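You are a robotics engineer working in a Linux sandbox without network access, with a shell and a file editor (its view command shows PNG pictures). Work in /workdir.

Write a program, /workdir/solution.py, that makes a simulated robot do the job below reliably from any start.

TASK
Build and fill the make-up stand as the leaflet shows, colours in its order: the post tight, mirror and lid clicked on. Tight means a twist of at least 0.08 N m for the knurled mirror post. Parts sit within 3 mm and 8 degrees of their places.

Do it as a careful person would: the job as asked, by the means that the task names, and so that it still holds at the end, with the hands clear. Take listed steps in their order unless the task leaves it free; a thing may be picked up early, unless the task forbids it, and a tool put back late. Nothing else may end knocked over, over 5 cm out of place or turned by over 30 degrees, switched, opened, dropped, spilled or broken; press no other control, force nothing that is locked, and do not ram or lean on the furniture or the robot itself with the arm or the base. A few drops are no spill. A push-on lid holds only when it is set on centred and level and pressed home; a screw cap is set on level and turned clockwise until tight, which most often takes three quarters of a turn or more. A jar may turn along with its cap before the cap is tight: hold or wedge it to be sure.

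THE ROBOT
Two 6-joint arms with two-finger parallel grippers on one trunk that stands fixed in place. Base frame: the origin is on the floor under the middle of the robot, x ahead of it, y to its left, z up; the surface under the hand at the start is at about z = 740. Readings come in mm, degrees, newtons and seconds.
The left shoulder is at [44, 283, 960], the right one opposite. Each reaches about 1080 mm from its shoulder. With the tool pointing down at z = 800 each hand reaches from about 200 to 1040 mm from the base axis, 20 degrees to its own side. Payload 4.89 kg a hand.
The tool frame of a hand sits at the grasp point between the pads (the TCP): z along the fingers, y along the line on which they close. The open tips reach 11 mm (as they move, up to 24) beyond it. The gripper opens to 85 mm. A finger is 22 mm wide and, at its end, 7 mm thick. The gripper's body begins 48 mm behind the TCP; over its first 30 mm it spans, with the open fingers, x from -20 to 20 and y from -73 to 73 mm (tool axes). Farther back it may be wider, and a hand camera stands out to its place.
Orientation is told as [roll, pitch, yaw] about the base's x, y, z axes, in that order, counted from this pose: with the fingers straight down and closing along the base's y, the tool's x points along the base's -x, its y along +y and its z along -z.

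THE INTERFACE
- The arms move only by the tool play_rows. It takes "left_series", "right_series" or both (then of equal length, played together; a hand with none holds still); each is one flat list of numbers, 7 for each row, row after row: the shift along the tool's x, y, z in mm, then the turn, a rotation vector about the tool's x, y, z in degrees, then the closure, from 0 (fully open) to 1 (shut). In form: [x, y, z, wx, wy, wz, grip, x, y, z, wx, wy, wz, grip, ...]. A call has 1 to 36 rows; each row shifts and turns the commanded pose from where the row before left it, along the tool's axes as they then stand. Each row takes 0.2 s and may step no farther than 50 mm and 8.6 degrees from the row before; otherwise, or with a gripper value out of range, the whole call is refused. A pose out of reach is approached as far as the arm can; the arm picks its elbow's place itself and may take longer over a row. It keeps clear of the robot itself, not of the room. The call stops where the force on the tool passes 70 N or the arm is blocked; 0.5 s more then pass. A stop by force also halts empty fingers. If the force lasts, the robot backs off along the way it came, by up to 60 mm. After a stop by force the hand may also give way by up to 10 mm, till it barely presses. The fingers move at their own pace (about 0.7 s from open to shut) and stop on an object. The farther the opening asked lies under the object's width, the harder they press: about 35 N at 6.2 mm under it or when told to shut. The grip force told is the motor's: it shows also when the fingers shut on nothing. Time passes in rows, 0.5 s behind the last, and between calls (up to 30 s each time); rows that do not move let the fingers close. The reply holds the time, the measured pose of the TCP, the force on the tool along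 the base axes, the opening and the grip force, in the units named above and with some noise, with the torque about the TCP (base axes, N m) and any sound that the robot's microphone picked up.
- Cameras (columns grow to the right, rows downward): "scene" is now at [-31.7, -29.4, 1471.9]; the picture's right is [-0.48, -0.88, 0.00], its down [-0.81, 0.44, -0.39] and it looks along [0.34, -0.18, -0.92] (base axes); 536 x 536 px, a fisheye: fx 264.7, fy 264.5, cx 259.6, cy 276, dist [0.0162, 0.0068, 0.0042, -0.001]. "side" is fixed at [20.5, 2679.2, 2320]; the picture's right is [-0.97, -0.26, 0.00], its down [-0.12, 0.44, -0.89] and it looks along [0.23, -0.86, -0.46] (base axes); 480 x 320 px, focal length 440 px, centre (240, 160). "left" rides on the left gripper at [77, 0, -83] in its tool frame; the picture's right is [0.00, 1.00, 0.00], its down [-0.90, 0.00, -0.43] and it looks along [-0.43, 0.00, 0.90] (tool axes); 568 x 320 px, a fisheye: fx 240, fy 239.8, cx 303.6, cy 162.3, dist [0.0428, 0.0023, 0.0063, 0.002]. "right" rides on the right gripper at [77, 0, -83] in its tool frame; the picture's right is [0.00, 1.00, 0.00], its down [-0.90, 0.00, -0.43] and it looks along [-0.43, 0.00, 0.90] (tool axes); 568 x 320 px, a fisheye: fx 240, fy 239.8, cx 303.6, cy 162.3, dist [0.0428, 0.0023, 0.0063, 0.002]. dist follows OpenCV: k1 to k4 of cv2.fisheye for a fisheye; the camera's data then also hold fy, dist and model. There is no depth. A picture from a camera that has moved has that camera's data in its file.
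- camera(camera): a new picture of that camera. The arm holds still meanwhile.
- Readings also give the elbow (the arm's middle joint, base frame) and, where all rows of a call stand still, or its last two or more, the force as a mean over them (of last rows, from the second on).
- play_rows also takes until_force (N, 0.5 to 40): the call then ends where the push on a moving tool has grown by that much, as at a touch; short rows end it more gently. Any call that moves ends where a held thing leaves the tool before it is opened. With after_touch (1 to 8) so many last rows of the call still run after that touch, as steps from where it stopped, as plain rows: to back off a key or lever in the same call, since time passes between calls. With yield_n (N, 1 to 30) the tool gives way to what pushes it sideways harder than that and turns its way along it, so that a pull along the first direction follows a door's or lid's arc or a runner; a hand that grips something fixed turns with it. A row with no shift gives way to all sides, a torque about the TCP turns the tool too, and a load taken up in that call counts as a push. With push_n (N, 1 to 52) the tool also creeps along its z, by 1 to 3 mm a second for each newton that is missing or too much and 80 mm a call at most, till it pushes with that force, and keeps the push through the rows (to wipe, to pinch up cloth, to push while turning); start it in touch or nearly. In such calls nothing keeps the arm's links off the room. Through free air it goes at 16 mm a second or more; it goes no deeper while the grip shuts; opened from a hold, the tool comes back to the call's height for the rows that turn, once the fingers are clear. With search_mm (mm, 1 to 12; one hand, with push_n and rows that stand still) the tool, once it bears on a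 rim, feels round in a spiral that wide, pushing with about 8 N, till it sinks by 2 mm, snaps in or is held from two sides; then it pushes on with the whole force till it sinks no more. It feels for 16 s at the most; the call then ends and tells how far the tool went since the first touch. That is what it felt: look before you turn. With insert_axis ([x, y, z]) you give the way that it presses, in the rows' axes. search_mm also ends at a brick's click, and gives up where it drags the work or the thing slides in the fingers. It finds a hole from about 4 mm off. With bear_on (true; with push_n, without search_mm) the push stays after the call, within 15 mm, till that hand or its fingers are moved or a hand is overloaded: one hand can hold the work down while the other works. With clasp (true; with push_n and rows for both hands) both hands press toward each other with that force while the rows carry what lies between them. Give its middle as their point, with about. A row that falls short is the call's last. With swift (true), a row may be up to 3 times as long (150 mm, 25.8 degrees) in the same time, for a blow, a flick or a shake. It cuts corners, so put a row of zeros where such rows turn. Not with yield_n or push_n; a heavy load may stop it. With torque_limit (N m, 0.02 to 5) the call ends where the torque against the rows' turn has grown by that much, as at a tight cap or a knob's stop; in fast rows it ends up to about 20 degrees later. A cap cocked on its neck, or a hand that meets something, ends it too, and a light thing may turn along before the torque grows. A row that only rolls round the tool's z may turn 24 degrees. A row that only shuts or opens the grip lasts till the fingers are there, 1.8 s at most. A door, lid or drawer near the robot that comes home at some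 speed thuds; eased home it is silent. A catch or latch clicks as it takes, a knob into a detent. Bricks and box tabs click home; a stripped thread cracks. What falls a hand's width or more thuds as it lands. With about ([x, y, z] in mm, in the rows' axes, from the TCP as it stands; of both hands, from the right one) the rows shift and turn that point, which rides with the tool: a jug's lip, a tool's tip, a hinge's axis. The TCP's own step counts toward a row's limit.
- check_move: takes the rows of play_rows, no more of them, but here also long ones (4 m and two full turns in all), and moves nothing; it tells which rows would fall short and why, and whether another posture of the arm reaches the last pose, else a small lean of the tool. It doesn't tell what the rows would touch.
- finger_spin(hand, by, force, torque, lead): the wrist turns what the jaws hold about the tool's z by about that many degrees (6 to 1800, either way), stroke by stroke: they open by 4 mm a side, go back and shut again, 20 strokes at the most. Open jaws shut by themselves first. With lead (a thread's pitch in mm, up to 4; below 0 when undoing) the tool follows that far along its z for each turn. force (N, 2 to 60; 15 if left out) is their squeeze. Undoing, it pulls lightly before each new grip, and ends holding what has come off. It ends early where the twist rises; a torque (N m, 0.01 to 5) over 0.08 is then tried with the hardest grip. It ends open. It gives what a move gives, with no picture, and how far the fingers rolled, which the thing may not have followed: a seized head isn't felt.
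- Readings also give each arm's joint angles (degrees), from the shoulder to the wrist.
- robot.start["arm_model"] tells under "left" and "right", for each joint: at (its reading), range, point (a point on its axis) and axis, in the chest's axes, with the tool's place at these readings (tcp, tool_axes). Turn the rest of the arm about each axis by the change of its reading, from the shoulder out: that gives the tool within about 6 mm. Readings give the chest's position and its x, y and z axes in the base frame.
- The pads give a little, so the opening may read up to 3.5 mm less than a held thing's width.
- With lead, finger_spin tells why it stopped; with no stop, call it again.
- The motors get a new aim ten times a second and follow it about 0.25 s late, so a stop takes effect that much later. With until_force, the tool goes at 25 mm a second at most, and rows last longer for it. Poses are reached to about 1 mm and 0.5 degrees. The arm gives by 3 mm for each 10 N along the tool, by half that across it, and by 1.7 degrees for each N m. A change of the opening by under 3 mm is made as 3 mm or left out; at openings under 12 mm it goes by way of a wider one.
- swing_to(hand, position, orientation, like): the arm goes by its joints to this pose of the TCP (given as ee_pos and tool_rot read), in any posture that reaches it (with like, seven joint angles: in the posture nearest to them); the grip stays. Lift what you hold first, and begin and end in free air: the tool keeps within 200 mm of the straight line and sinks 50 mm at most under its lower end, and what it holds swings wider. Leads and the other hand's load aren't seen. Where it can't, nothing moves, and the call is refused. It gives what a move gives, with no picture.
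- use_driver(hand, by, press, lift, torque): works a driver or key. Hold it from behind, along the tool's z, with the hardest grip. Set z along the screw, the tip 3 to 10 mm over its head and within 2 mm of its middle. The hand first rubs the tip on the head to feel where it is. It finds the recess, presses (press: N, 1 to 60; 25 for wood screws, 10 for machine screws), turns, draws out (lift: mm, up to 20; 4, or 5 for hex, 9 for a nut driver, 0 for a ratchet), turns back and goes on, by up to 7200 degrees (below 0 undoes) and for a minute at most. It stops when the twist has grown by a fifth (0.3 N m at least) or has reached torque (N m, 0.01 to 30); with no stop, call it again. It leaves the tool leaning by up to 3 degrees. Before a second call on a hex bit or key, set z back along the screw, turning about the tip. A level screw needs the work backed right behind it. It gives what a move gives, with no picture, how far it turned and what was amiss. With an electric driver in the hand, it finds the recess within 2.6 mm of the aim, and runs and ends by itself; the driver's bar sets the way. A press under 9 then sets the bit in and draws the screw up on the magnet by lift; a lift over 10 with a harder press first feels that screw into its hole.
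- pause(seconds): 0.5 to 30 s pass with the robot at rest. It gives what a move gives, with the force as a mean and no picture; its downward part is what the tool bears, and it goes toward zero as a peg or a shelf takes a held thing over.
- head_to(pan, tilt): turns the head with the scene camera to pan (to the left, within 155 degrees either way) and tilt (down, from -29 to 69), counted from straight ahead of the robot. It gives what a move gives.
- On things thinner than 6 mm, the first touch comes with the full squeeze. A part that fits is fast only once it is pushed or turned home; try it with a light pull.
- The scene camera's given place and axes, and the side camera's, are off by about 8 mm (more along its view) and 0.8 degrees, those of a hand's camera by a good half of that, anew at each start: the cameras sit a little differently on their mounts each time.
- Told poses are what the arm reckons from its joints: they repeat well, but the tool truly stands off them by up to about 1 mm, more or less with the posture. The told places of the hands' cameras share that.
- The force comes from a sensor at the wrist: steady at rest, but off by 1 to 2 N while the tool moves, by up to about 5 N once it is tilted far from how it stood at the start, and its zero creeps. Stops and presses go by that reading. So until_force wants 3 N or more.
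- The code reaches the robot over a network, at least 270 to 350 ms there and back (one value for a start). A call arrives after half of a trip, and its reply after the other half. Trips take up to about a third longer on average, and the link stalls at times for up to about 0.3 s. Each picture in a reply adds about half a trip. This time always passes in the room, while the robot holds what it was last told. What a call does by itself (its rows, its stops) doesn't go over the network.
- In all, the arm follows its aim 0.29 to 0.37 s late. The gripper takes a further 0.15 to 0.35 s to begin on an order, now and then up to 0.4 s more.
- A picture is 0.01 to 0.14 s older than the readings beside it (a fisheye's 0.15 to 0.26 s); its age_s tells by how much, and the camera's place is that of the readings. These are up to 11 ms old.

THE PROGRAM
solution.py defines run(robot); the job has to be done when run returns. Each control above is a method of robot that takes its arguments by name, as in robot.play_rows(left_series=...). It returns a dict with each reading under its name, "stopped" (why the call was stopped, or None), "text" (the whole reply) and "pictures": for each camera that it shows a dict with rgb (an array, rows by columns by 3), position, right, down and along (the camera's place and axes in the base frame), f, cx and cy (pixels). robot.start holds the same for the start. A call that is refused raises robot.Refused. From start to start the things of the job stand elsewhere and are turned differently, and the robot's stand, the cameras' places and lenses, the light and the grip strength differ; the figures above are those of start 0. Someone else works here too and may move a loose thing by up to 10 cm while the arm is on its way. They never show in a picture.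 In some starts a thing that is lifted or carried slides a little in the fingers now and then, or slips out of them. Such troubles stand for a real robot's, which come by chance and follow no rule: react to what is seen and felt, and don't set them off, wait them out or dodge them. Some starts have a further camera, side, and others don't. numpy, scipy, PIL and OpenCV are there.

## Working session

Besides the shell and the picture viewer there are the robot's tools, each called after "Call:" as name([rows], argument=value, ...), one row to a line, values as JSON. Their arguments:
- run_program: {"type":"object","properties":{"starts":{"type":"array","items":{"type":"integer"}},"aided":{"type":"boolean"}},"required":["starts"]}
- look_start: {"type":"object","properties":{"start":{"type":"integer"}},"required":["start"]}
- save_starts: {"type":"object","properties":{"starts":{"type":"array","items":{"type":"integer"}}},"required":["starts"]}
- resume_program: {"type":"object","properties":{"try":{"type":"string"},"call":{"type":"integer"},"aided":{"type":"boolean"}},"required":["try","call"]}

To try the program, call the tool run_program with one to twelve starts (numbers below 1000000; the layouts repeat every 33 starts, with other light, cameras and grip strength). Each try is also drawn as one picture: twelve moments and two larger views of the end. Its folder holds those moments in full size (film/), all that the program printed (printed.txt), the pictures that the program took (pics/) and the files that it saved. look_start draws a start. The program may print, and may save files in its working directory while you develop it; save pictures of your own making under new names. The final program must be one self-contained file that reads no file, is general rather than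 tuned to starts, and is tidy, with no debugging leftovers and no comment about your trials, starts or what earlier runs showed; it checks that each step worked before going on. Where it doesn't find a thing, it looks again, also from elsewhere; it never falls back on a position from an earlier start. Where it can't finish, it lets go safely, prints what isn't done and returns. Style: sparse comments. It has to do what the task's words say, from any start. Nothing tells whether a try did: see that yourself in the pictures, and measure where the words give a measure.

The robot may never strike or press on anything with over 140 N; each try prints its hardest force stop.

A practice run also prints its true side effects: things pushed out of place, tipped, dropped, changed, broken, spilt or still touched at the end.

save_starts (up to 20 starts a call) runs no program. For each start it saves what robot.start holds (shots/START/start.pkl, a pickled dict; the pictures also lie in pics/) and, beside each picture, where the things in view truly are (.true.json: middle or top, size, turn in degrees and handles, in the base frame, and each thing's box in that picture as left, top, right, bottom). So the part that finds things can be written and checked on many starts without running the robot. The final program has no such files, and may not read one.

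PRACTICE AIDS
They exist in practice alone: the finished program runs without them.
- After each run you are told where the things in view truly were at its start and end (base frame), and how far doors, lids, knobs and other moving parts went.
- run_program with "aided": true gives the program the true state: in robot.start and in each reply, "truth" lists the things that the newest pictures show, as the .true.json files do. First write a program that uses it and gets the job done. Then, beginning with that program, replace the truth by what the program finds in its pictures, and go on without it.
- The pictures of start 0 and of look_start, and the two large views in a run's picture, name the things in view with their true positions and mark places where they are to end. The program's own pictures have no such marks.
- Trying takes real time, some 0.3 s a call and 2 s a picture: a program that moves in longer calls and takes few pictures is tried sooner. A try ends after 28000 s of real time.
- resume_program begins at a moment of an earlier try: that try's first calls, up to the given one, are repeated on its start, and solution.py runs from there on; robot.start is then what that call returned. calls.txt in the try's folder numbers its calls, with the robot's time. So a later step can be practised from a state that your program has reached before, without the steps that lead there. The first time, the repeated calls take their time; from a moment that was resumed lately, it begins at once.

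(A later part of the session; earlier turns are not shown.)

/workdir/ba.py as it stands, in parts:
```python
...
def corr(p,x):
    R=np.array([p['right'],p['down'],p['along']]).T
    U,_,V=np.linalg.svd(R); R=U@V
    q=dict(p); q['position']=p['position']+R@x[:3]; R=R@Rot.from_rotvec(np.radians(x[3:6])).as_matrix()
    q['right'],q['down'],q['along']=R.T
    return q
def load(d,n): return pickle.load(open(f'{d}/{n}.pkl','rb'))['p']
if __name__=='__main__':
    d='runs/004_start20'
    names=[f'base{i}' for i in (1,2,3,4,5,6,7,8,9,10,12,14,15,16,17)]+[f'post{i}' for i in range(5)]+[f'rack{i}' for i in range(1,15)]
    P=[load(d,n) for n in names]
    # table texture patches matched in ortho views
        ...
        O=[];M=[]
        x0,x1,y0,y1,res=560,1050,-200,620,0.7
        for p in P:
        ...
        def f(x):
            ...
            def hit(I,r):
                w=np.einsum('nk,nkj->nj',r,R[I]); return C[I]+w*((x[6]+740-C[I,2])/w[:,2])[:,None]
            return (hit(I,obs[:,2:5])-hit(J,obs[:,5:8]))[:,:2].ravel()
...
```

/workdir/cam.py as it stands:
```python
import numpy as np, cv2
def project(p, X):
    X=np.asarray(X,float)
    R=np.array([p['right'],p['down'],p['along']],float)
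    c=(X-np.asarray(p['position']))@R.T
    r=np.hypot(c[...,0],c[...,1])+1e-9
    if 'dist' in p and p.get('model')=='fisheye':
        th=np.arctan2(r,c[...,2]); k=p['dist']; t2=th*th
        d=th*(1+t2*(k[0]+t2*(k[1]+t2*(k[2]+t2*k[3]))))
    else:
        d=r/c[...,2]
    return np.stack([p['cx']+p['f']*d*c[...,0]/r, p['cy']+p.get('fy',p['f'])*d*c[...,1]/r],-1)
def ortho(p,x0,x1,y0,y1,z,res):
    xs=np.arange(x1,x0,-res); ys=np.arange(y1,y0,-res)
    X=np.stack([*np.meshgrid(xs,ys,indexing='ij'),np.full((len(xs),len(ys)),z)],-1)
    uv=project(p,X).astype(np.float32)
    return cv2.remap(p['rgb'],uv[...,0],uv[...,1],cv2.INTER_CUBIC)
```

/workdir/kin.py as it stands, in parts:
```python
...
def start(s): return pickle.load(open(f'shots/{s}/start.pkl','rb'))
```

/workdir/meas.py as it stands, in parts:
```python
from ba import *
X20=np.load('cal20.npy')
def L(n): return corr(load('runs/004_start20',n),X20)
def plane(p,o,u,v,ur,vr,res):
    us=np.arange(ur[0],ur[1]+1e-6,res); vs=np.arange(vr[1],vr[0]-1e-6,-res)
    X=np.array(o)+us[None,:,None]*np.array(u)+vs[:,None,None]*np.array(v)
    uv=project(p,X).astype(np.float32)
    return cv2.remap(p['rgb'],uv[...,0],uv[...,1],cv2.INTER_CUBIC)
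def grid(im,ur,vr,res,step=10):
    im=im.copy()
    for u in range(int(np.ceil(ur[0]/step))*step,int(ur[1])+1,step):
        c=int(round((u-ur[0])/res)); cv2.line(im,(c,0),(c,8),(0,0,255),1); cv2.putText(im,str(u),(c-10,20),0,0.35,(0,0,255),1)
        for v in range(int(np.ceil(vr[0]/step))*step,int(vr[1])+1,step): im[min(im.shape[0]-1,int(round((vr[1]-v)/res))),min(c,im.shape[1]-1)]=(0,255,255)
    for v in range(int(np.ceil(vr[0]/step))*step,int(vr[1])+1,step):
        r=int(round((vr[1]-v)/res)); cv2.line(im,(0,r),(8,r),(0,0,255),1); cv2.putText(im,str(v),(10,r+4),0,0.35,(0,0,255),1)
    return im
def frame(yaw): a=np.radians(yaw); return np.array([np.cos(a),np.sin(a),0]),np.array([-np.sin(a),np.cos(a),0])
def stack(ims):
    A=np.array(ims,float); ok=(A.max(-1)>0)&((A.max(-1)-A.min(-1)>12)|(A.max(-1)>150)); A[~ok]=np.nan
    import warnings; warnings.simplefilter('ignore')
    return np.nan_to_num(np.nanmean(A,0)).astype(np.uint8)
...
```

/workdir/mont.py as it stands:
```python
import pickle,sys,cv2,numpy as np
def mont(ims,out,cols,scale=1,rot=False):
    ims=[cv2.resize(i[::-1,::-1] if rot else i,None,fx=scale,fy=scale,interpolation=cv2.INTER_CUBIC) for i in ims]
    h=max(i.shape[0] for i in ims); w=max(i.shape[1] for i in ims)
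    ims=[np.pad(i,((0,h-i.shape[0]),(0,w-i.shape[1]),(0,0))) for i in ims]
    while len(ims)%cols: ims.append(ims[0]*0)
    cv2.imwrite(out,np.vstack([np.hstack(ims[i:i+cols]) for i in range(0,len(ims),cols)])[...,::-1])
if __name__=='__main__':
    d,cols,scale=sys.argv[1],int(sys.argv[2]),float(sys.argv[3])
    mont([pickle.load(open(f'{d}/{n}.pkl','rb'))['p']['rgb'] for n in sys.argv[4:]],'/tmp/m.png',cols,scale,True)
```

View /tmp/m.png

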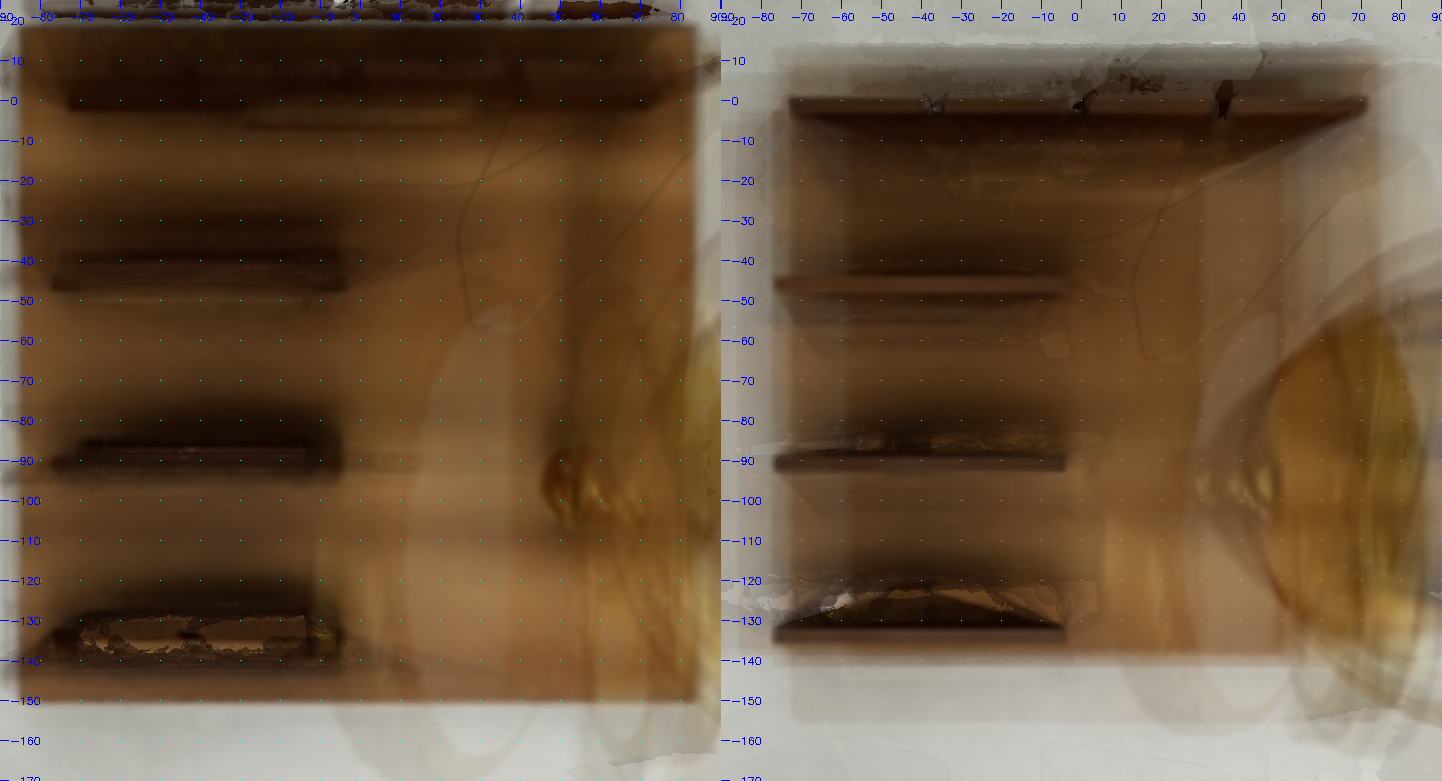

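View /tmp/l.png

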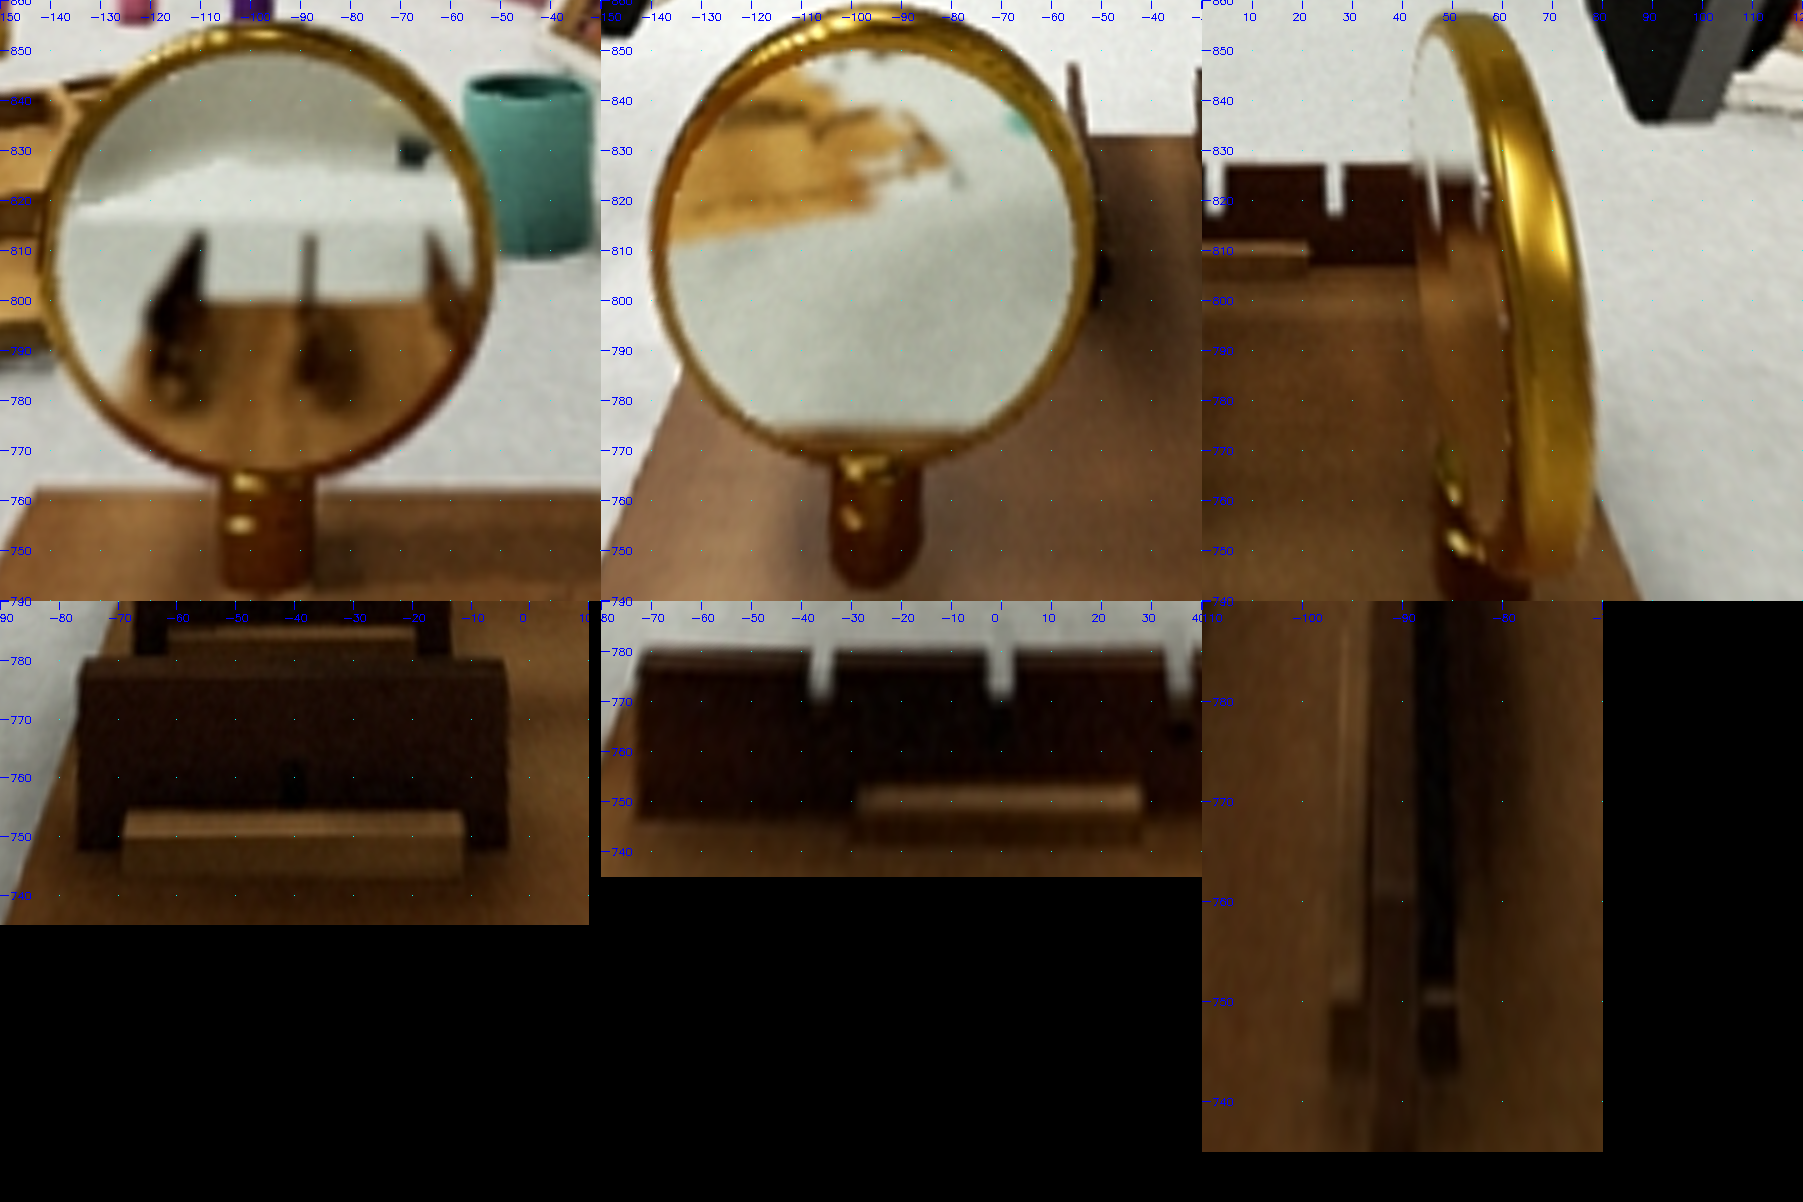

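```bash
cd /workdir; python3 - <<'E'
from meas import *
from mont import mont
Z=np.array([0,0,1.])
ims=[]
def side(n,c,ur,vr,res=0.16):
    p=L(n) if not n.startswith('lid') else corr(load('runs/004_start20',n),XR)
    d=np.array([*c,0.])-p['position']; d[2]=0; d/=np.linalg.norm(d); u=np.array([d[1],-d[0],0])
    ims.append(grid(plane(p,[*c,740],u,Z,ur,vr,res),ur,vr,res))
# right camera: calibrate on table texture
import ba,itertools
src=open('ba.py').read().split("if __name__=='__main__':")[1]
import textwrap
src=textwrap.dedent(src).replace("P=[load(d,n) for n in names]","names=[f'lid{i}' for i in range(6)]; P=[load(d,n) for n in names]").replace("560,1050,-200,620","520,900,-400,0").replace("cal20.npy","cal20r.npy").replace("r.x\n","r.x\n").replace("x[6]+740","740.1")
exec(src); XR=x
side('lid2',(668,-277),(-30,30),(-15,85))
side('lid5',(668,-277),(-30,30),(-15,85))
side('lid5',(628,-223),(-30,30),(-15,85))
# lid centre by triangulating its knob
def lidstack(z): 
    ur=(-35,35); return grid(stack([plane(corr(load('runs/004_start20',f'lid{i}'),XR),[697,-140,z],np.array([0,-1,0]),np.array([1,0,0]),ur,ur,0.16) for i in (0,1,3,4)]),ur,ur,0.16)
for z in (748,751,763,766): ims.append(lidstack(z))
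u,v=frame(163+90)
ur,vr=(-45,45),(-30,30)
ims.append(grid(plane(L('post1'),[587,373,751],u,v,ur,vr,0.2),ur,vr,0.2))
mont(ims,'/tmp/m.png',4)
E
```

```text
148 [ 3.32 -0.24 -2.62 -0.12  0.02  0.08  0.  ] 0.19251740110274795 0.7533607521768886
140 [ 3.36 -0.17 -6.62 -0.15  0.03  0.07  0.  ] 0.1459001462679339 0.42369253680238045
132 [ 3.44 -0.28 -6.6  -0.18  0.01  0.07  0.  ] 0.13420173386502654 0.34497277103465085
lid0 41 [0.04 0.05]; lid1 65 [-0.04 -0.02]; lid2 58 [-0.03 -0.01]; lid3 31 [-0.   -0.19]; lid4 49 [-0.04 -0.01]; lid5 20 [0.18 0.28]; 
```

View /tmp/m.png

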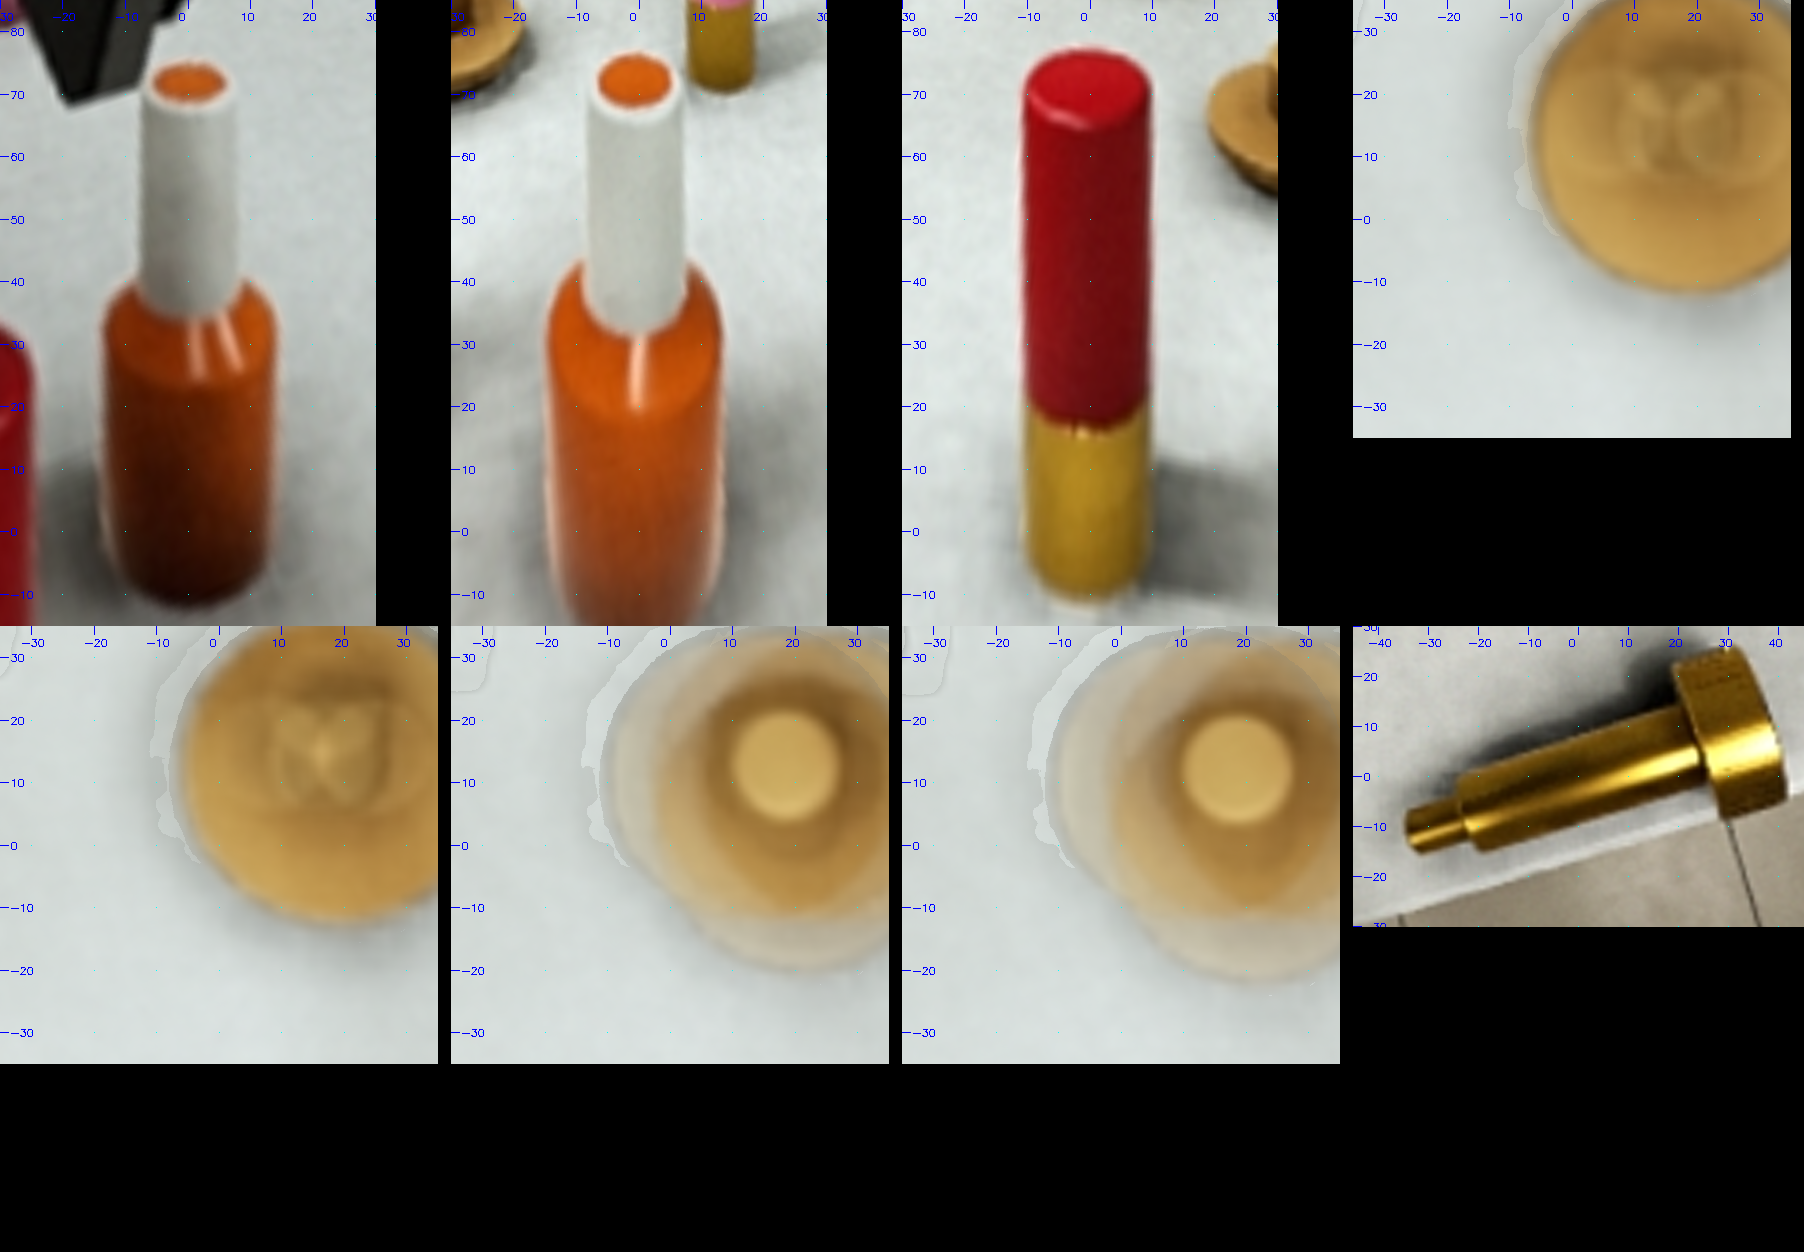

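```bash
cd /workdir; cat > lib1.py <<'E'
import numpy as np, pickle
from scipy.spatial.transform import Rotation as Rot
np.set_printoptions(precision=2,suppress=True,linewidth=170)
R0=np.diag([-1.,1,-1]); Z=np.array([0,0,1.])
def rpy(r,p,y): return Rot.from_euler('xyz',[r,p,y],degrees=True).as_matrix()@R0
def fr(yaw): a=np.radians(yaw); return np.array([np.cos(a),np.sin(a),0]),np.array([-np.sin(a),np.cos(a),0])
class Arm:
    def __init__(s,robot,h):
        s.r=robot; s.h=h; s.last=robot.start; s.g=max(0,1-s.last[h+'_width']/85); s.cmd=s.pose()
    def pose(s): return np.array(s.last[s.h+'_ee_pos'],float), rpy(*s.last[s.h+'_tool_rot'])
    def F(s): return np.array(s.last[s.h+'_force'])
    def show(s,tag=''):
        r=s.last;h=s.h; extra=[l for l in r['text'].split('\n') if not l.startswith(('left_','right_','chest','head','time_s','left j','right j','truth'))]
        print(tag,'t',r['time_s'],r[h+'_ee_pos'],r[h+'_tool_rot'],'d',s.pose()[0]-s.cmd[0],'F',r[h+'_force'],'T',r[h+'_ft_torque'],'w',r[h+'_width'],r[h+'_gripper_force'],r['stopped'] or '',extra or '')
    def go(s,p,R=None,step=40,tag=None,n=None,**k):
        p=np.array(p,float); p0,Ra=s.cmd; R=Ra if R is None else R
        rv=Rot.from_matrix(Ra.T@R).as_rotvec()
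        n=n or int(max(1,np.ceil(np.linalg.norm(p-p0)/step),np.ceil(np.degrees(np.linalg.norm(rv))/8)))
        rows=[[*((Ra@Rot.from_rotvec(rv*i/n).as_matrix()).T@(p-p0)/n),*np.degrees(rv/n),s.g] for i in range(n)]
        s.cmd=(p,R)
        for i in range(0,len(rows),36):
            s.last=s.r.play_rows(**{s.h+'_series':[float(v) for r in rows[i:i+36] for v in r]},**k)
            if s.last['stopped']: break
        if tag is not None or s.last['stopped']: s.show(tag)
        if s.last['stopped'] or 'push_n' in k: s.cmd=s.pose()
    def by(s,d,**k): s.go(s.cmd[0]+d,**k)
    def grip(s,w): s.g=float(np.clip(1-w/85,0,1)); s.by([0,0,0],tag=f'grip{w}')
    def rest(s,tag='rest'): s.last=s.r.pause(seconds=0.5); s.show(tag)
    def snap(s,name):
        p=s.r.camera(camera=s.h)['pictures'][s.h]
        pickle.dump({'p':p,'r':{k:v for k,v in s.last.items() if k!='pictures'}},open(f'{name}.pkl','wb'))
def thing(robot,name,i=0): return [t for t in robot.start['truth'] if t['name']==name][i]
E
cat lib1.py > solution.py; cat >> solution.py <<'E'
def run(robot):
    L=Arm(robot,'left'); Rr=Arm(robot,'right')
    Rr.go([600,-450,1100],rpy(0,0,0))
    L.go([700,200,950],rpy(0,0,0),tag='a')
    for d,n in (([0.25,0,0],12),([-0.25,0,0],12),([0,0.25,0],10),([0,-0.25,0],10)):
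        out=[]
        for i in range(n): L.by(d); out.append((L.pose()[0]-L.cmd[0]).round(1).tolist())
        print(d,out)
    for st in (40,10,3):
        out=[]
        for i in range(5):
            L.by([0,0,30]); L.by([0,0,-30],step=st); out.append([*(L.pose()[0]-L.cmd[0]).round(1).tolist(),L.last['left_tool_rot']])
        print('down',st,out)
    out=[]
    for i in range(5):
        L.by([0,0,30]); L.by([0,0,-30],step=3,until_force=8); out.append([*(L.pose()[0]-L.cmd[0]).round(1).tolist(),L.last['left_tool_rot']])
    print('down uf',out)
    out=[]
    for i in range(12):
        L.by([0,0,-1]); out.append((L.pose()[0]-L.cmd[0]).round(1).tolist())
    print('1mm',out)
    t=thing(robot,'long divider'); u,v=fr(t['yaw']); c=np.array(t['centre'])
    R=rpy(0,0,t['yaw']); L.go([*c[:2],920],R); L.grip(24); L.go([*c[:2],830]); L.snap('d0'); L.go([*c[:2],790],tag='over'); L.snap('d1')
    L.go([*c[:2],780],step=3,until_force=6,tag='down'); L.rest(); L.grip(0); L.rest(); L.snap('d2')
    L.by(-v*15,step=2,until_force=15,tag='pullrack'); L.rest(); L.snap('d3')
    L.by(v*15,step=2,until_force=15,tag='back') if not L.last['stopped'] else None
    L.grip(24); L.go([*c[:2],920])
    t=thing(robot,'bamboo stand base'); u,v=fr(t['yaw']); c=np.array(t['centre'])
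    R=rpy(0,0,t['yaw']+180); p=c+6*v
    L.go([*p[:2],920],R); L.go([*p[:2],820]); L.snap('b0'); L.rest()
    L.go([*p[:2],750],step=3,until_force=6,tag='touch plate'); L.by([0,0,5],tag='up'); L.rest(); L.grip(0); L.rest(); L.snap('b1')
    L.by(-v*15,step=1,tag='drag'); L.rest(); L.by([0,0,15],step=2,tag='lift'); L.rest(); L.snap('b2'); L.by([0,0,-15],step=2,tag='lower'); L.grip(24); L.by([0,0,60])
    L.grip(0); L.go([*(c-u*110-v*50)[:2],800]); L.by([0,0,-50],step=2,until_force=4,tag='touch closed'); L.rest(); L.by([0,0,30])
    L.grip(85); L.go([*(c-u*110-v*35)[:2],800]); L.by([0,0,-50],step=2,until_force=4,tag='touch open'); L.rest(); L.by([0,0,30])
    L.grip(50); L.by([0,0,-50],step=2,until_force=4,tag='touch 50'); L.rest(); L.by([0,0,100])
E
```

```text
(no output)
```

Call:
run_program(starts=[12], aided=true)

```text
start 12: the program ran to its end; ended at 232 s after 147 calls; force stops 0; side effects: none; picture: runs/005_start12/film.png
truly, at the start (base frame, mm): bamboo stand base middle [784.0, 40.0, 755.0], turned -87.0 degrees; long divider middle [905.0, 285.0, 763.0], turned -90.0 degrees; short divider middle [860.0, 325.0, 763.0], turned -90.0 degrees; short divider middle [815.0, 325.0, 763.0], turned -90.0 degrees; short divider middle [772.0, 325.0, 763.0], turned -90.0 degrees; black brush cup middle [641.0, 101.0, 783.0], turned -115.0 degrees; teal cotton pot middle [936.0, -68.0, 768.0], turned -66.0 degrees; red lipstick middle [617.0, -189.0, 776.0], turned -103.0 degrees; red nail polish middle [769.0, -300.0, 776.0], turned -86.0 degrees; orange lipstick middle [878.0, -421.0, 776.0], turned 179.0 degrees; orange nail polish middle [745.0, -202.0, 776.0], turned 12.0 degrees; pink lipstick middle [1025.0, -305.0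, 776.0], turned -109.0 degrees; pink nail polish middle [615.0, -28.0, 776.0], turned -109.0 degrees; purple lipstick middle [656.0, -303.0, 776.0], turned 86.0 degrees; purple nail polish middle [870.0, -372.0, 776.0], turned -48.0 degrees; knurled mirror post middle [803.0, 472.0, 751.0], turned 84.0 degrees
truly, at the end (base frame, mm): bamboo stand base middle [784.0, 40.0, 755.0], turned -87.0 degrees; long divider middle [906.0, 285.0, 763.0], turned -90.0 degrees; short divider middle [860.0, 325.0, 763.0], turned -90.0 degrees; short divider middle [815.0, 325.0, 763.0], turned -90.0 degrees; short divider middle [772.0, 325.0, 763.0], turned -90.0 degrees; black brush cup middle [641.0, 101.0, 783.0], turned -115.0 degrees; teal cotton pot middle [936.0, -68.0, 768.0], turned -66.0 degrees; red lipstick middle [617.0, -189.0, 776.0], turned -103.0 degrees; red nail polish middle [769.0, -300.0, 776.0], turned -86.0 degrees; orange lipstick middle [878.0, -421.0, 776.0], turned 179.0 degrees; orange nail polish middle [745.0, -202.0, 776.0], turned 12.0 degrees; pink lipstick middle [1025.0, -305.0, 776.0], turned -109.0 degrees; pink nail polish middle [615.0, -28.0, 776.0], turned -109.0 degrees; purple lipstick middle [656.0, -303.0, 776.0], turned 86.0 degrees; purple nail polish middle [870.0, -372.0, 776.0], turned -48.0 degrees; knurled mirror post middle [803.0, 472.0, 751.0], turned 84.0 degrees
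.4, 0.1, 175.0] d [ 0.28  0.99 -0.3 ] F [-0.2, -0.1, -0.3] T [0.01, -0.05, -0.03] w 0.0 24.3  
lower t 201.1 [827.7, 151.5, 790.2] [-0.4, 0.1, 175.0] d [ 0.48  1.39 -0.2 ] F [-0.3, -0.4, 0.3] T [0.07, -0.05, 0.01] w 0.0 24.6  
grip24 t 202.8 [827.7, 151.5, 790.2] [-0.4, 0.1, 175.0] d [ 0.48  1.39 -0.2 ] F [-0.1, -0.4, 0.4] T [0.07, -0.02, 0.0] w 24.1 0.2  
grip0 t 206.1 [827.8, 151.3, 850.1] [-0.4, 0.1, 175.0] d [ 0.58  1.19 -0.3 ] F [0.2, 0.0, -0.6] T [0.01, 0.0, -0.02] w 0.0 24.7  
touch closed t 211.4 [728.6, 148.5, 778.3] [-0.4, 0.0, 175.0] d [ 0.29  1.27 28.3 ] F [0.2, -0.3, 0.8] T [0.05, 0.0, -0.01] w 0.0 24.8 stopped in row 14 (left hand): the force on the tool changed by as much as was asked; the commanded pose now lies on the row's line, as far along as the tool got ["stopped in row 14 (left hand): the force on the tool changed by as much as was asked; the commanded pose now lies on the row's line, as far along as the tool got"]
rest t 212.8 [728.5, 148.5, 778.3] [-0.4, 0.1, 175.0] d [-0.1  0.   0. ] F [0.0, -0.3, 0.1] T [0.05, 0.0, -0.01] w 0.0 24.8  
grip85 t 216.2 [728.8, 148.4, 807.9] [-0.4, 0.1, 175.0] d [ 0.2 -0.1 -0.4] F [-0.1, 0.2, -0.2] T [-0.02, -0.03, -0.03] w 85.3 0.0  
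touch open t 222.4 [743.4, 147.8, 765.6] [-0.3, 0.0, 175.0] d [ 0.11 -0.22 15.6 ] F [0.2, 0.3, 0.9] T [0.01, 0.0, 0.01] w 85.3 0.2 stopped in row 20 (left hand): the force on the tool changed by as much as was asked; the commanded pose now lies on the row's line, as far along as the tool got ["stopped in row 20 (left hand): the force on the tool changed by as much as was asked; the commanded pose now lies on the row's line, as far along as the tool got"]
rest t 223.8 [743.4, 147.7, 765.6] [-0.4, 0.1, 175.0] d [ 0.  -0.1  0. ] F [0.1, 0.1, 0.9] T [0.03, 0.01, 0.01] w 85.3 0.0  
grip50 t 226.9 [743.1, 147.9, 795.2] [-0.4, 0.0, 175.0] d [-0.3  0.1 -0.4] F [0.5, -0.3, -0.4] T [0.06, 0.06, -0.03] w 49.9 0.0  
touch 50 t 228.9 [743.7, 147.7, 789.3] [-0.4, 0.1, 174.9] d [ 0.3 -0.1 43.7] F [0.1, 0.1, 0.1] T [-0.04, -0.03, 0.0] w 49.9 0.1 stopped in row 6 (left hand): the force on the tool changed by as much as was asked; the commanded pose now lies on the row's line, as far along as the tool got ["stopped in row 6 (left hand): the force on the tool changed by as much as was asked; the commanded pose now lies on the row's line, as far along as the tool got"]
rest t 230.3 [743.7, 147.7, 789.3] [-0.4, 0.0, 175.0] d [0. 0. 0.] F [0.0, -0.1, 0.0] T [0.02, -0.02, -0.01] w 49.9 0.1
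```

```bash
cd /workdir; head -c 5500 runs/005_start12/printed.txt
```

```text
a t 3.8 [699.1, 200.0, 950.0] [0.1, 0.0, -0.1] d [-0.9  0.   0. ] F [0.3, -0.8, -0.2] T [0.11, 0.05, 0.01] w 85.3 0.0  
[0.25, 0, 0] [[-0.1, -0.1, 0.0], [-0.5, 0.0, 0.0], [-0.8, 0.0, 0.0], [-1.0, 0.0, 0.0], [-1.2, 0.0, 0.0], [-0.5, 0.3, 0.0], [-0.8, 0.2, 0.1], [-1.0, 0.2, 0.1], [-0.5, 0.2, 0.3], [-0.7, 0.2, 0.2], [-1.0, 0.2, 0.2], [-1.2, 0.2, 0.2]]
[-0.25, 0, 0] [[-1.0, 0.2, 0.2], [-0.7, 0.2, 0.2], [-0.5, 0.2, 0.2], [-0.2, 0.2, 0.2], [-1.0, 0.2, 0.1], [-0.7, 0.2, 0.1], [-0.5, 0.2, 0.1], [-0.2, 0.2, 0.1], [0.0, 0.2, 0.1], [-0.4, 0.5, 0.4], [-0.0, 0.4, 0.3], [0.2, 0.4, 0.3]]
[0, 0.25, 0] [[0.2, 0.2, 0.3], [0.2, -0.1, 0.3], [0.2, -0.3, 0.3], [0.2, -0.6, 0.3], [-0.4, 0.1, 0.2], [-0.4, -0.4, 0.1], [-0.4, -0.7, 0.1], [-0.1, -0.1, 0.0], [-0.2, -0.6, 0.0], [-0.2, -0.8, 0.0]]
[0, -0.25, 0] [[-0.2, -0.6, 0.0], [-0.2, -0.3, 0.0], [-0.2, -0.1, 0.0], [-0.2, 0.2, 0.0], [-0.2, 0.4, 0.0], [-0.4, -0.4, 0.0], [-0.4, -0.1, -0.1], [-0.4, 0.2, -0.1], [-0.4, 0.4, -0.1], [-0.4, 0.7, -0.1]]
down 40 [[-0.6, 0.0, 0.1, [0.0, 0.0, -0.1]], [-0.1, 0.0, 0.0, [0.0, 0.0, -0.1]], [-0.1, 0.2, 0.6, [0.0, 0.0, -0.1]], [-0.4, 0.1, 0.1, [0.0, 0.0, -0.1]], [-0.2, 0.0, 0.1, [0.0, 0.0, -0.1]]]
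down 10 [[-0.9, 0.0, -0.4, [0.0, 0.0, -0.1]], [-0.5, 0.2, -0.3, [0.0, 0.0, -0.1]], [-0.1, -0.1, 0.5, [0.0, 0.0, -0.1]], [-0.4, -0.1, 0.2, [0.0, 0.0, -0.1]], [-0.6, 0.0, 0.2, [0.0, 0.0, -0.1]]]
down 3 [[-0.3, -0.2, 0.1, [0.0, 0.0, -0.1]], [-0.2, -0.4, 0.4, [0.0, 0.0, -0.1]], [-0.9, 0.1, 0.2, [0.0, 0.0, -0.1]], [-0.6, 0.5, 0.1, [0.0, 0.0, -0.1]], [-0.2, 0.2, 0.4, [0.0, 0.0, -0.1]]]
down uf [[-0.2, 0.1, -0.1, [0.0, 0.0, -0.1]], [-0.1, 0.0, 0.1, [0.0, 0.0, -0.1]], [0.0, -0.3, 0.1, [0.0, 0.0, -0.1]], [-0.1, -0.4, 0.5, [0.0, 0.0, -0.1]], [0.1, 0.0, 0.4, [0.0, 0.0, -0.1]]]
1mm [[0.0, 0.1, 0.5], [0.1, 0.2, 0.5], [0.0, 0.2, 0.3], [0.1, 0.2, 0.2], [-0.2, 0.1, 0.2], [0.0, 0.0, 0.3], [0.1, 0.2, 0.1], [0.0, 0.2, 0.3], [0.1, 0.1, -0.1], [0.1, 0.0, 0.1], [0.1, 0.0, 0.0], [0.2, 0.1, 0.2]]
grip24 t 149.4 [904.6, 285.2, 920.0] [-0.1, -0.1, -89.9] d [-0.4  0.2  0. ] F [-0.4, -0.2, 0.0] T [0.02, -0.07, -0.01] w 24.1 0.1  
over t 152.8 [905.2, 285.2, 790.1] [-0.1, -0.1, -89.9] d [0.2 0.2 0.1] F [0.0, -0.9, 0.0] T [0.13, -0.03, 0.0] w 24.1 0.0  
down t 155.2 [904.8, 285.2, 779.4] [-0.1, -0.1, -89.9] d [-0.2  0.2 -0.6] F [-0.3, -0.3, 0.0] T [0.06, -0.06, 0.0] w 24.1 0.0  
rest t 156.6 [904.8, 285.2, 779.6] [-0.1, -0.1, -89.9] d [-0.2  0.2 -0.4] F [-0.1, -0.4, -0.1] T [0.07, -0.02, 0.0] w 24.1 0.0  
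grip0 t 158.4 [905.1, 285.3, 781.1] [-0.1, -0.1, -89.9] d [0.1 0.3 1.1] F [-0.5, -0.2, 2.5] T [0.04, -0.03, -0.02] w 4.1 27.9  
rest t 159.8 [905.1, 285.3, 781.1] [-0.1, -0.1, -89.9] d [0.1 0.3 1.1] F [0.0, -0.2, 2.5] T [0.05, 0.02, -0.03] w 4.1 27.7  
pullrack t 163.0 [889.9, 285.5, 781.0] [0.0, -0.1, -89.9] d [-0.1  0.5  1. ] F [1.6, -0.8, 2.7] T [-0.01, -0.04, 0.02] w 4.1 27.3  
rest t 164.3 [889.8, 285.6, 781.0] [0.0, -0.1, -89.9] d [-0.2  0.6  1. ] F [1.5, -0.6, 2.5] T [0.01, -0.03, 0.01] w 4.1 27.6  
back t 167.5 [904.4, 285.6, 781.2] [-0.2, -0.1, -89.9] d [-0.6  0.6  1.2] F [-2.3, -0.5, 3.1] T [0.05, -0.07, -0.03] w 4.1 28.0  
grip24 t 169.2 [905.1, 285.5, 779.8] [-0.2, -0.1, -89.9] d [ 0.1  0.5 -0.2] F [-0.3, -0.2, 0.1] T [0.03, -0.05, -0.01] w 24.1 0.1  
rest t 178.3 [842.2, 151.2, 820.2] [-0.4, 0.1, 175.0] d [ 52.21 110.89   0.2 ] F [0.0, -0.1, 0.2] T [0.02, -0.01, -0.01] w 24.1 0.0  
touch plate t 182.1 [842.2, 150.9, 785.4] [-0.4, 0.1, 175.0] d [ 52.21 110.59  35.4 ] F [-0.2, 0.2, 1.4] T [0.04, -0.02, -0.02] w 24.1 0.1 stopped in row 15 (left hand): the force on the tool changed by as much as was asked; the commanded pose now lies on the row's line, as far along as the tool got ["stopped in row 15 (left hand): the force on the tool changed by as much as was asked; the commanded pose now lies on the row's line, as far along as the tool got"]
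up t 183.4 [842.3, 150.6, 790.3] [-0.4, 0.1, 175.0] d [ 0.1 -0.3 -0.1] F [0.0, -0.1, -0.2] T [0.01, -0.02, -0.02] w 24.1 0.1  
rest t 184.7 [842.4, 150.7, 790.3] [-0.4, 0.1, 175.0] d [ 0.2 -0.2 -0.1] F [-0.1, -0.6, -0.2] T [0.09, -0.04, -0.02] w 24.1 0.0  
grip0 t 186.4 [842.4, 150.7, 790.3] [-0.4, 0.1, 175.0] d [ 0.2 -0.2 -0.1] F [0.2, -0.2, -0.6] T [0.02, 0.0, -0.03] w 0.0 24.8  
rest t 187.8 [842.4, 150.6, 790.3] [-0.4, 0.1, 175.0] d [ 0.2 -0.3 -0.1] F [0.0, -0.2, -0.3] T [0.02, -0.01, -0.03] w 0.0 24.9  
drag t 192.6 [827.5, 151.3, 790.3] [-0.4, 0.1, 175.0] d [ 0.28  1.19 -0.1 ] F [0.2, -0.3, 0.0] T [0.05, 0.01, -0.01] w 0.0 25.2  
rest t 193.9 [827.5, 151.3, 790.2] [-0.4, 0.1, 175.0] d [ 0.28  1.19 -0.2 ] F [0.3, -0.3, -0.2] T [0.05, 0.03, -0.01] w 0.0 25.3  
lift t 196.6 [827.5, 151.1, 805.1] [-0.4, 0.1, 175.0] d [ 0.28  0.99 -0.3 ] F [-0.3, -0.2, -0.5] T [0.02, -0.05, -0.03] w 0.0 25.1  
rest t 197.9 [827.5, 151.1, 805.1] [-0.4, 0.1, 175.0] d [ 0.28  0.99 -0.3 ] F [-0.2, -0.1, -0.3] T [0.01, -0.05, -0.03] w 0.0 24.3  
lower t 201.1 [827.7, 151.5, 790.2] [-0.4, 0.1, 175.0] d [ 0.48  1.39 -0.2 ] F [-0.3, -0.4, 0.3] T [0.07, -0.05, 0.01] w 0.0 24.6  
grip24 t 202.8 [827.7, 151.5, 790.2] [-0.4, 0.1, 175.0] d [ 0.48  1.39 -0.2 ] F [-0.1, -0.4, 0.4] T [0.07, -0.02, 0.0] w 24.1 0.2  
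grip0 t 206.1 [827.8, 151.3, 850.1] [-0.4, 0.1, 175.0] d [ 0.58  1.19 -0.3 ] F [0.2, 0.0, -0.6] T [0.01, 0.0, -0.02] w 0.0 24.7  
touch closed t 211.4 [728.6, 148.5, 778.3] [-0.4, 0.0, 175.0] d [ 0.29  1.27 28.3 ] F [0.2, -0.3, 0.8] T [0.05, 0.0, -0.01] w 0.0 24.8 stopped in row 14 (left hand): the force on the tool changed by as much as was asked; t
```

```bash
cd /workdir; python3 - <<'E'
from meas import *
from mont import mont
ims=[];raw=[]
for w in (85,55,30,10):
    d=pickle.load(open(f'runs/004_start20/f{w}.pkl','rb')); p=corr(d['p'],X20); r=d['r']; R=rpy(*r['left_tool_rot']); t=np.array(r['left_ee_pos'])
    ur,vr=(-10,80),(-50,32)
    p['rgb']=(255*(p['rgb']/255.)**0.6).astype(np.uint8)
    ims.append(grid(plane(p,t+11*R[:,0],R[:,1],R[:,2],ur,vr,0.2),ur,vr,0.2)); raw.append(p['rgb'][150:,80:530]); print(r['left_width'])
for n in ('d1','d2','d3'): raw.append(pickle.load(open(f'runs/005_start12/{n}.pkl','rb'))['p']['rgb'][:,80:530])
mont(ims+raw,'/tmp/m.png',4)
E
```

```text
85.2
55.3
30.4
10.4
```

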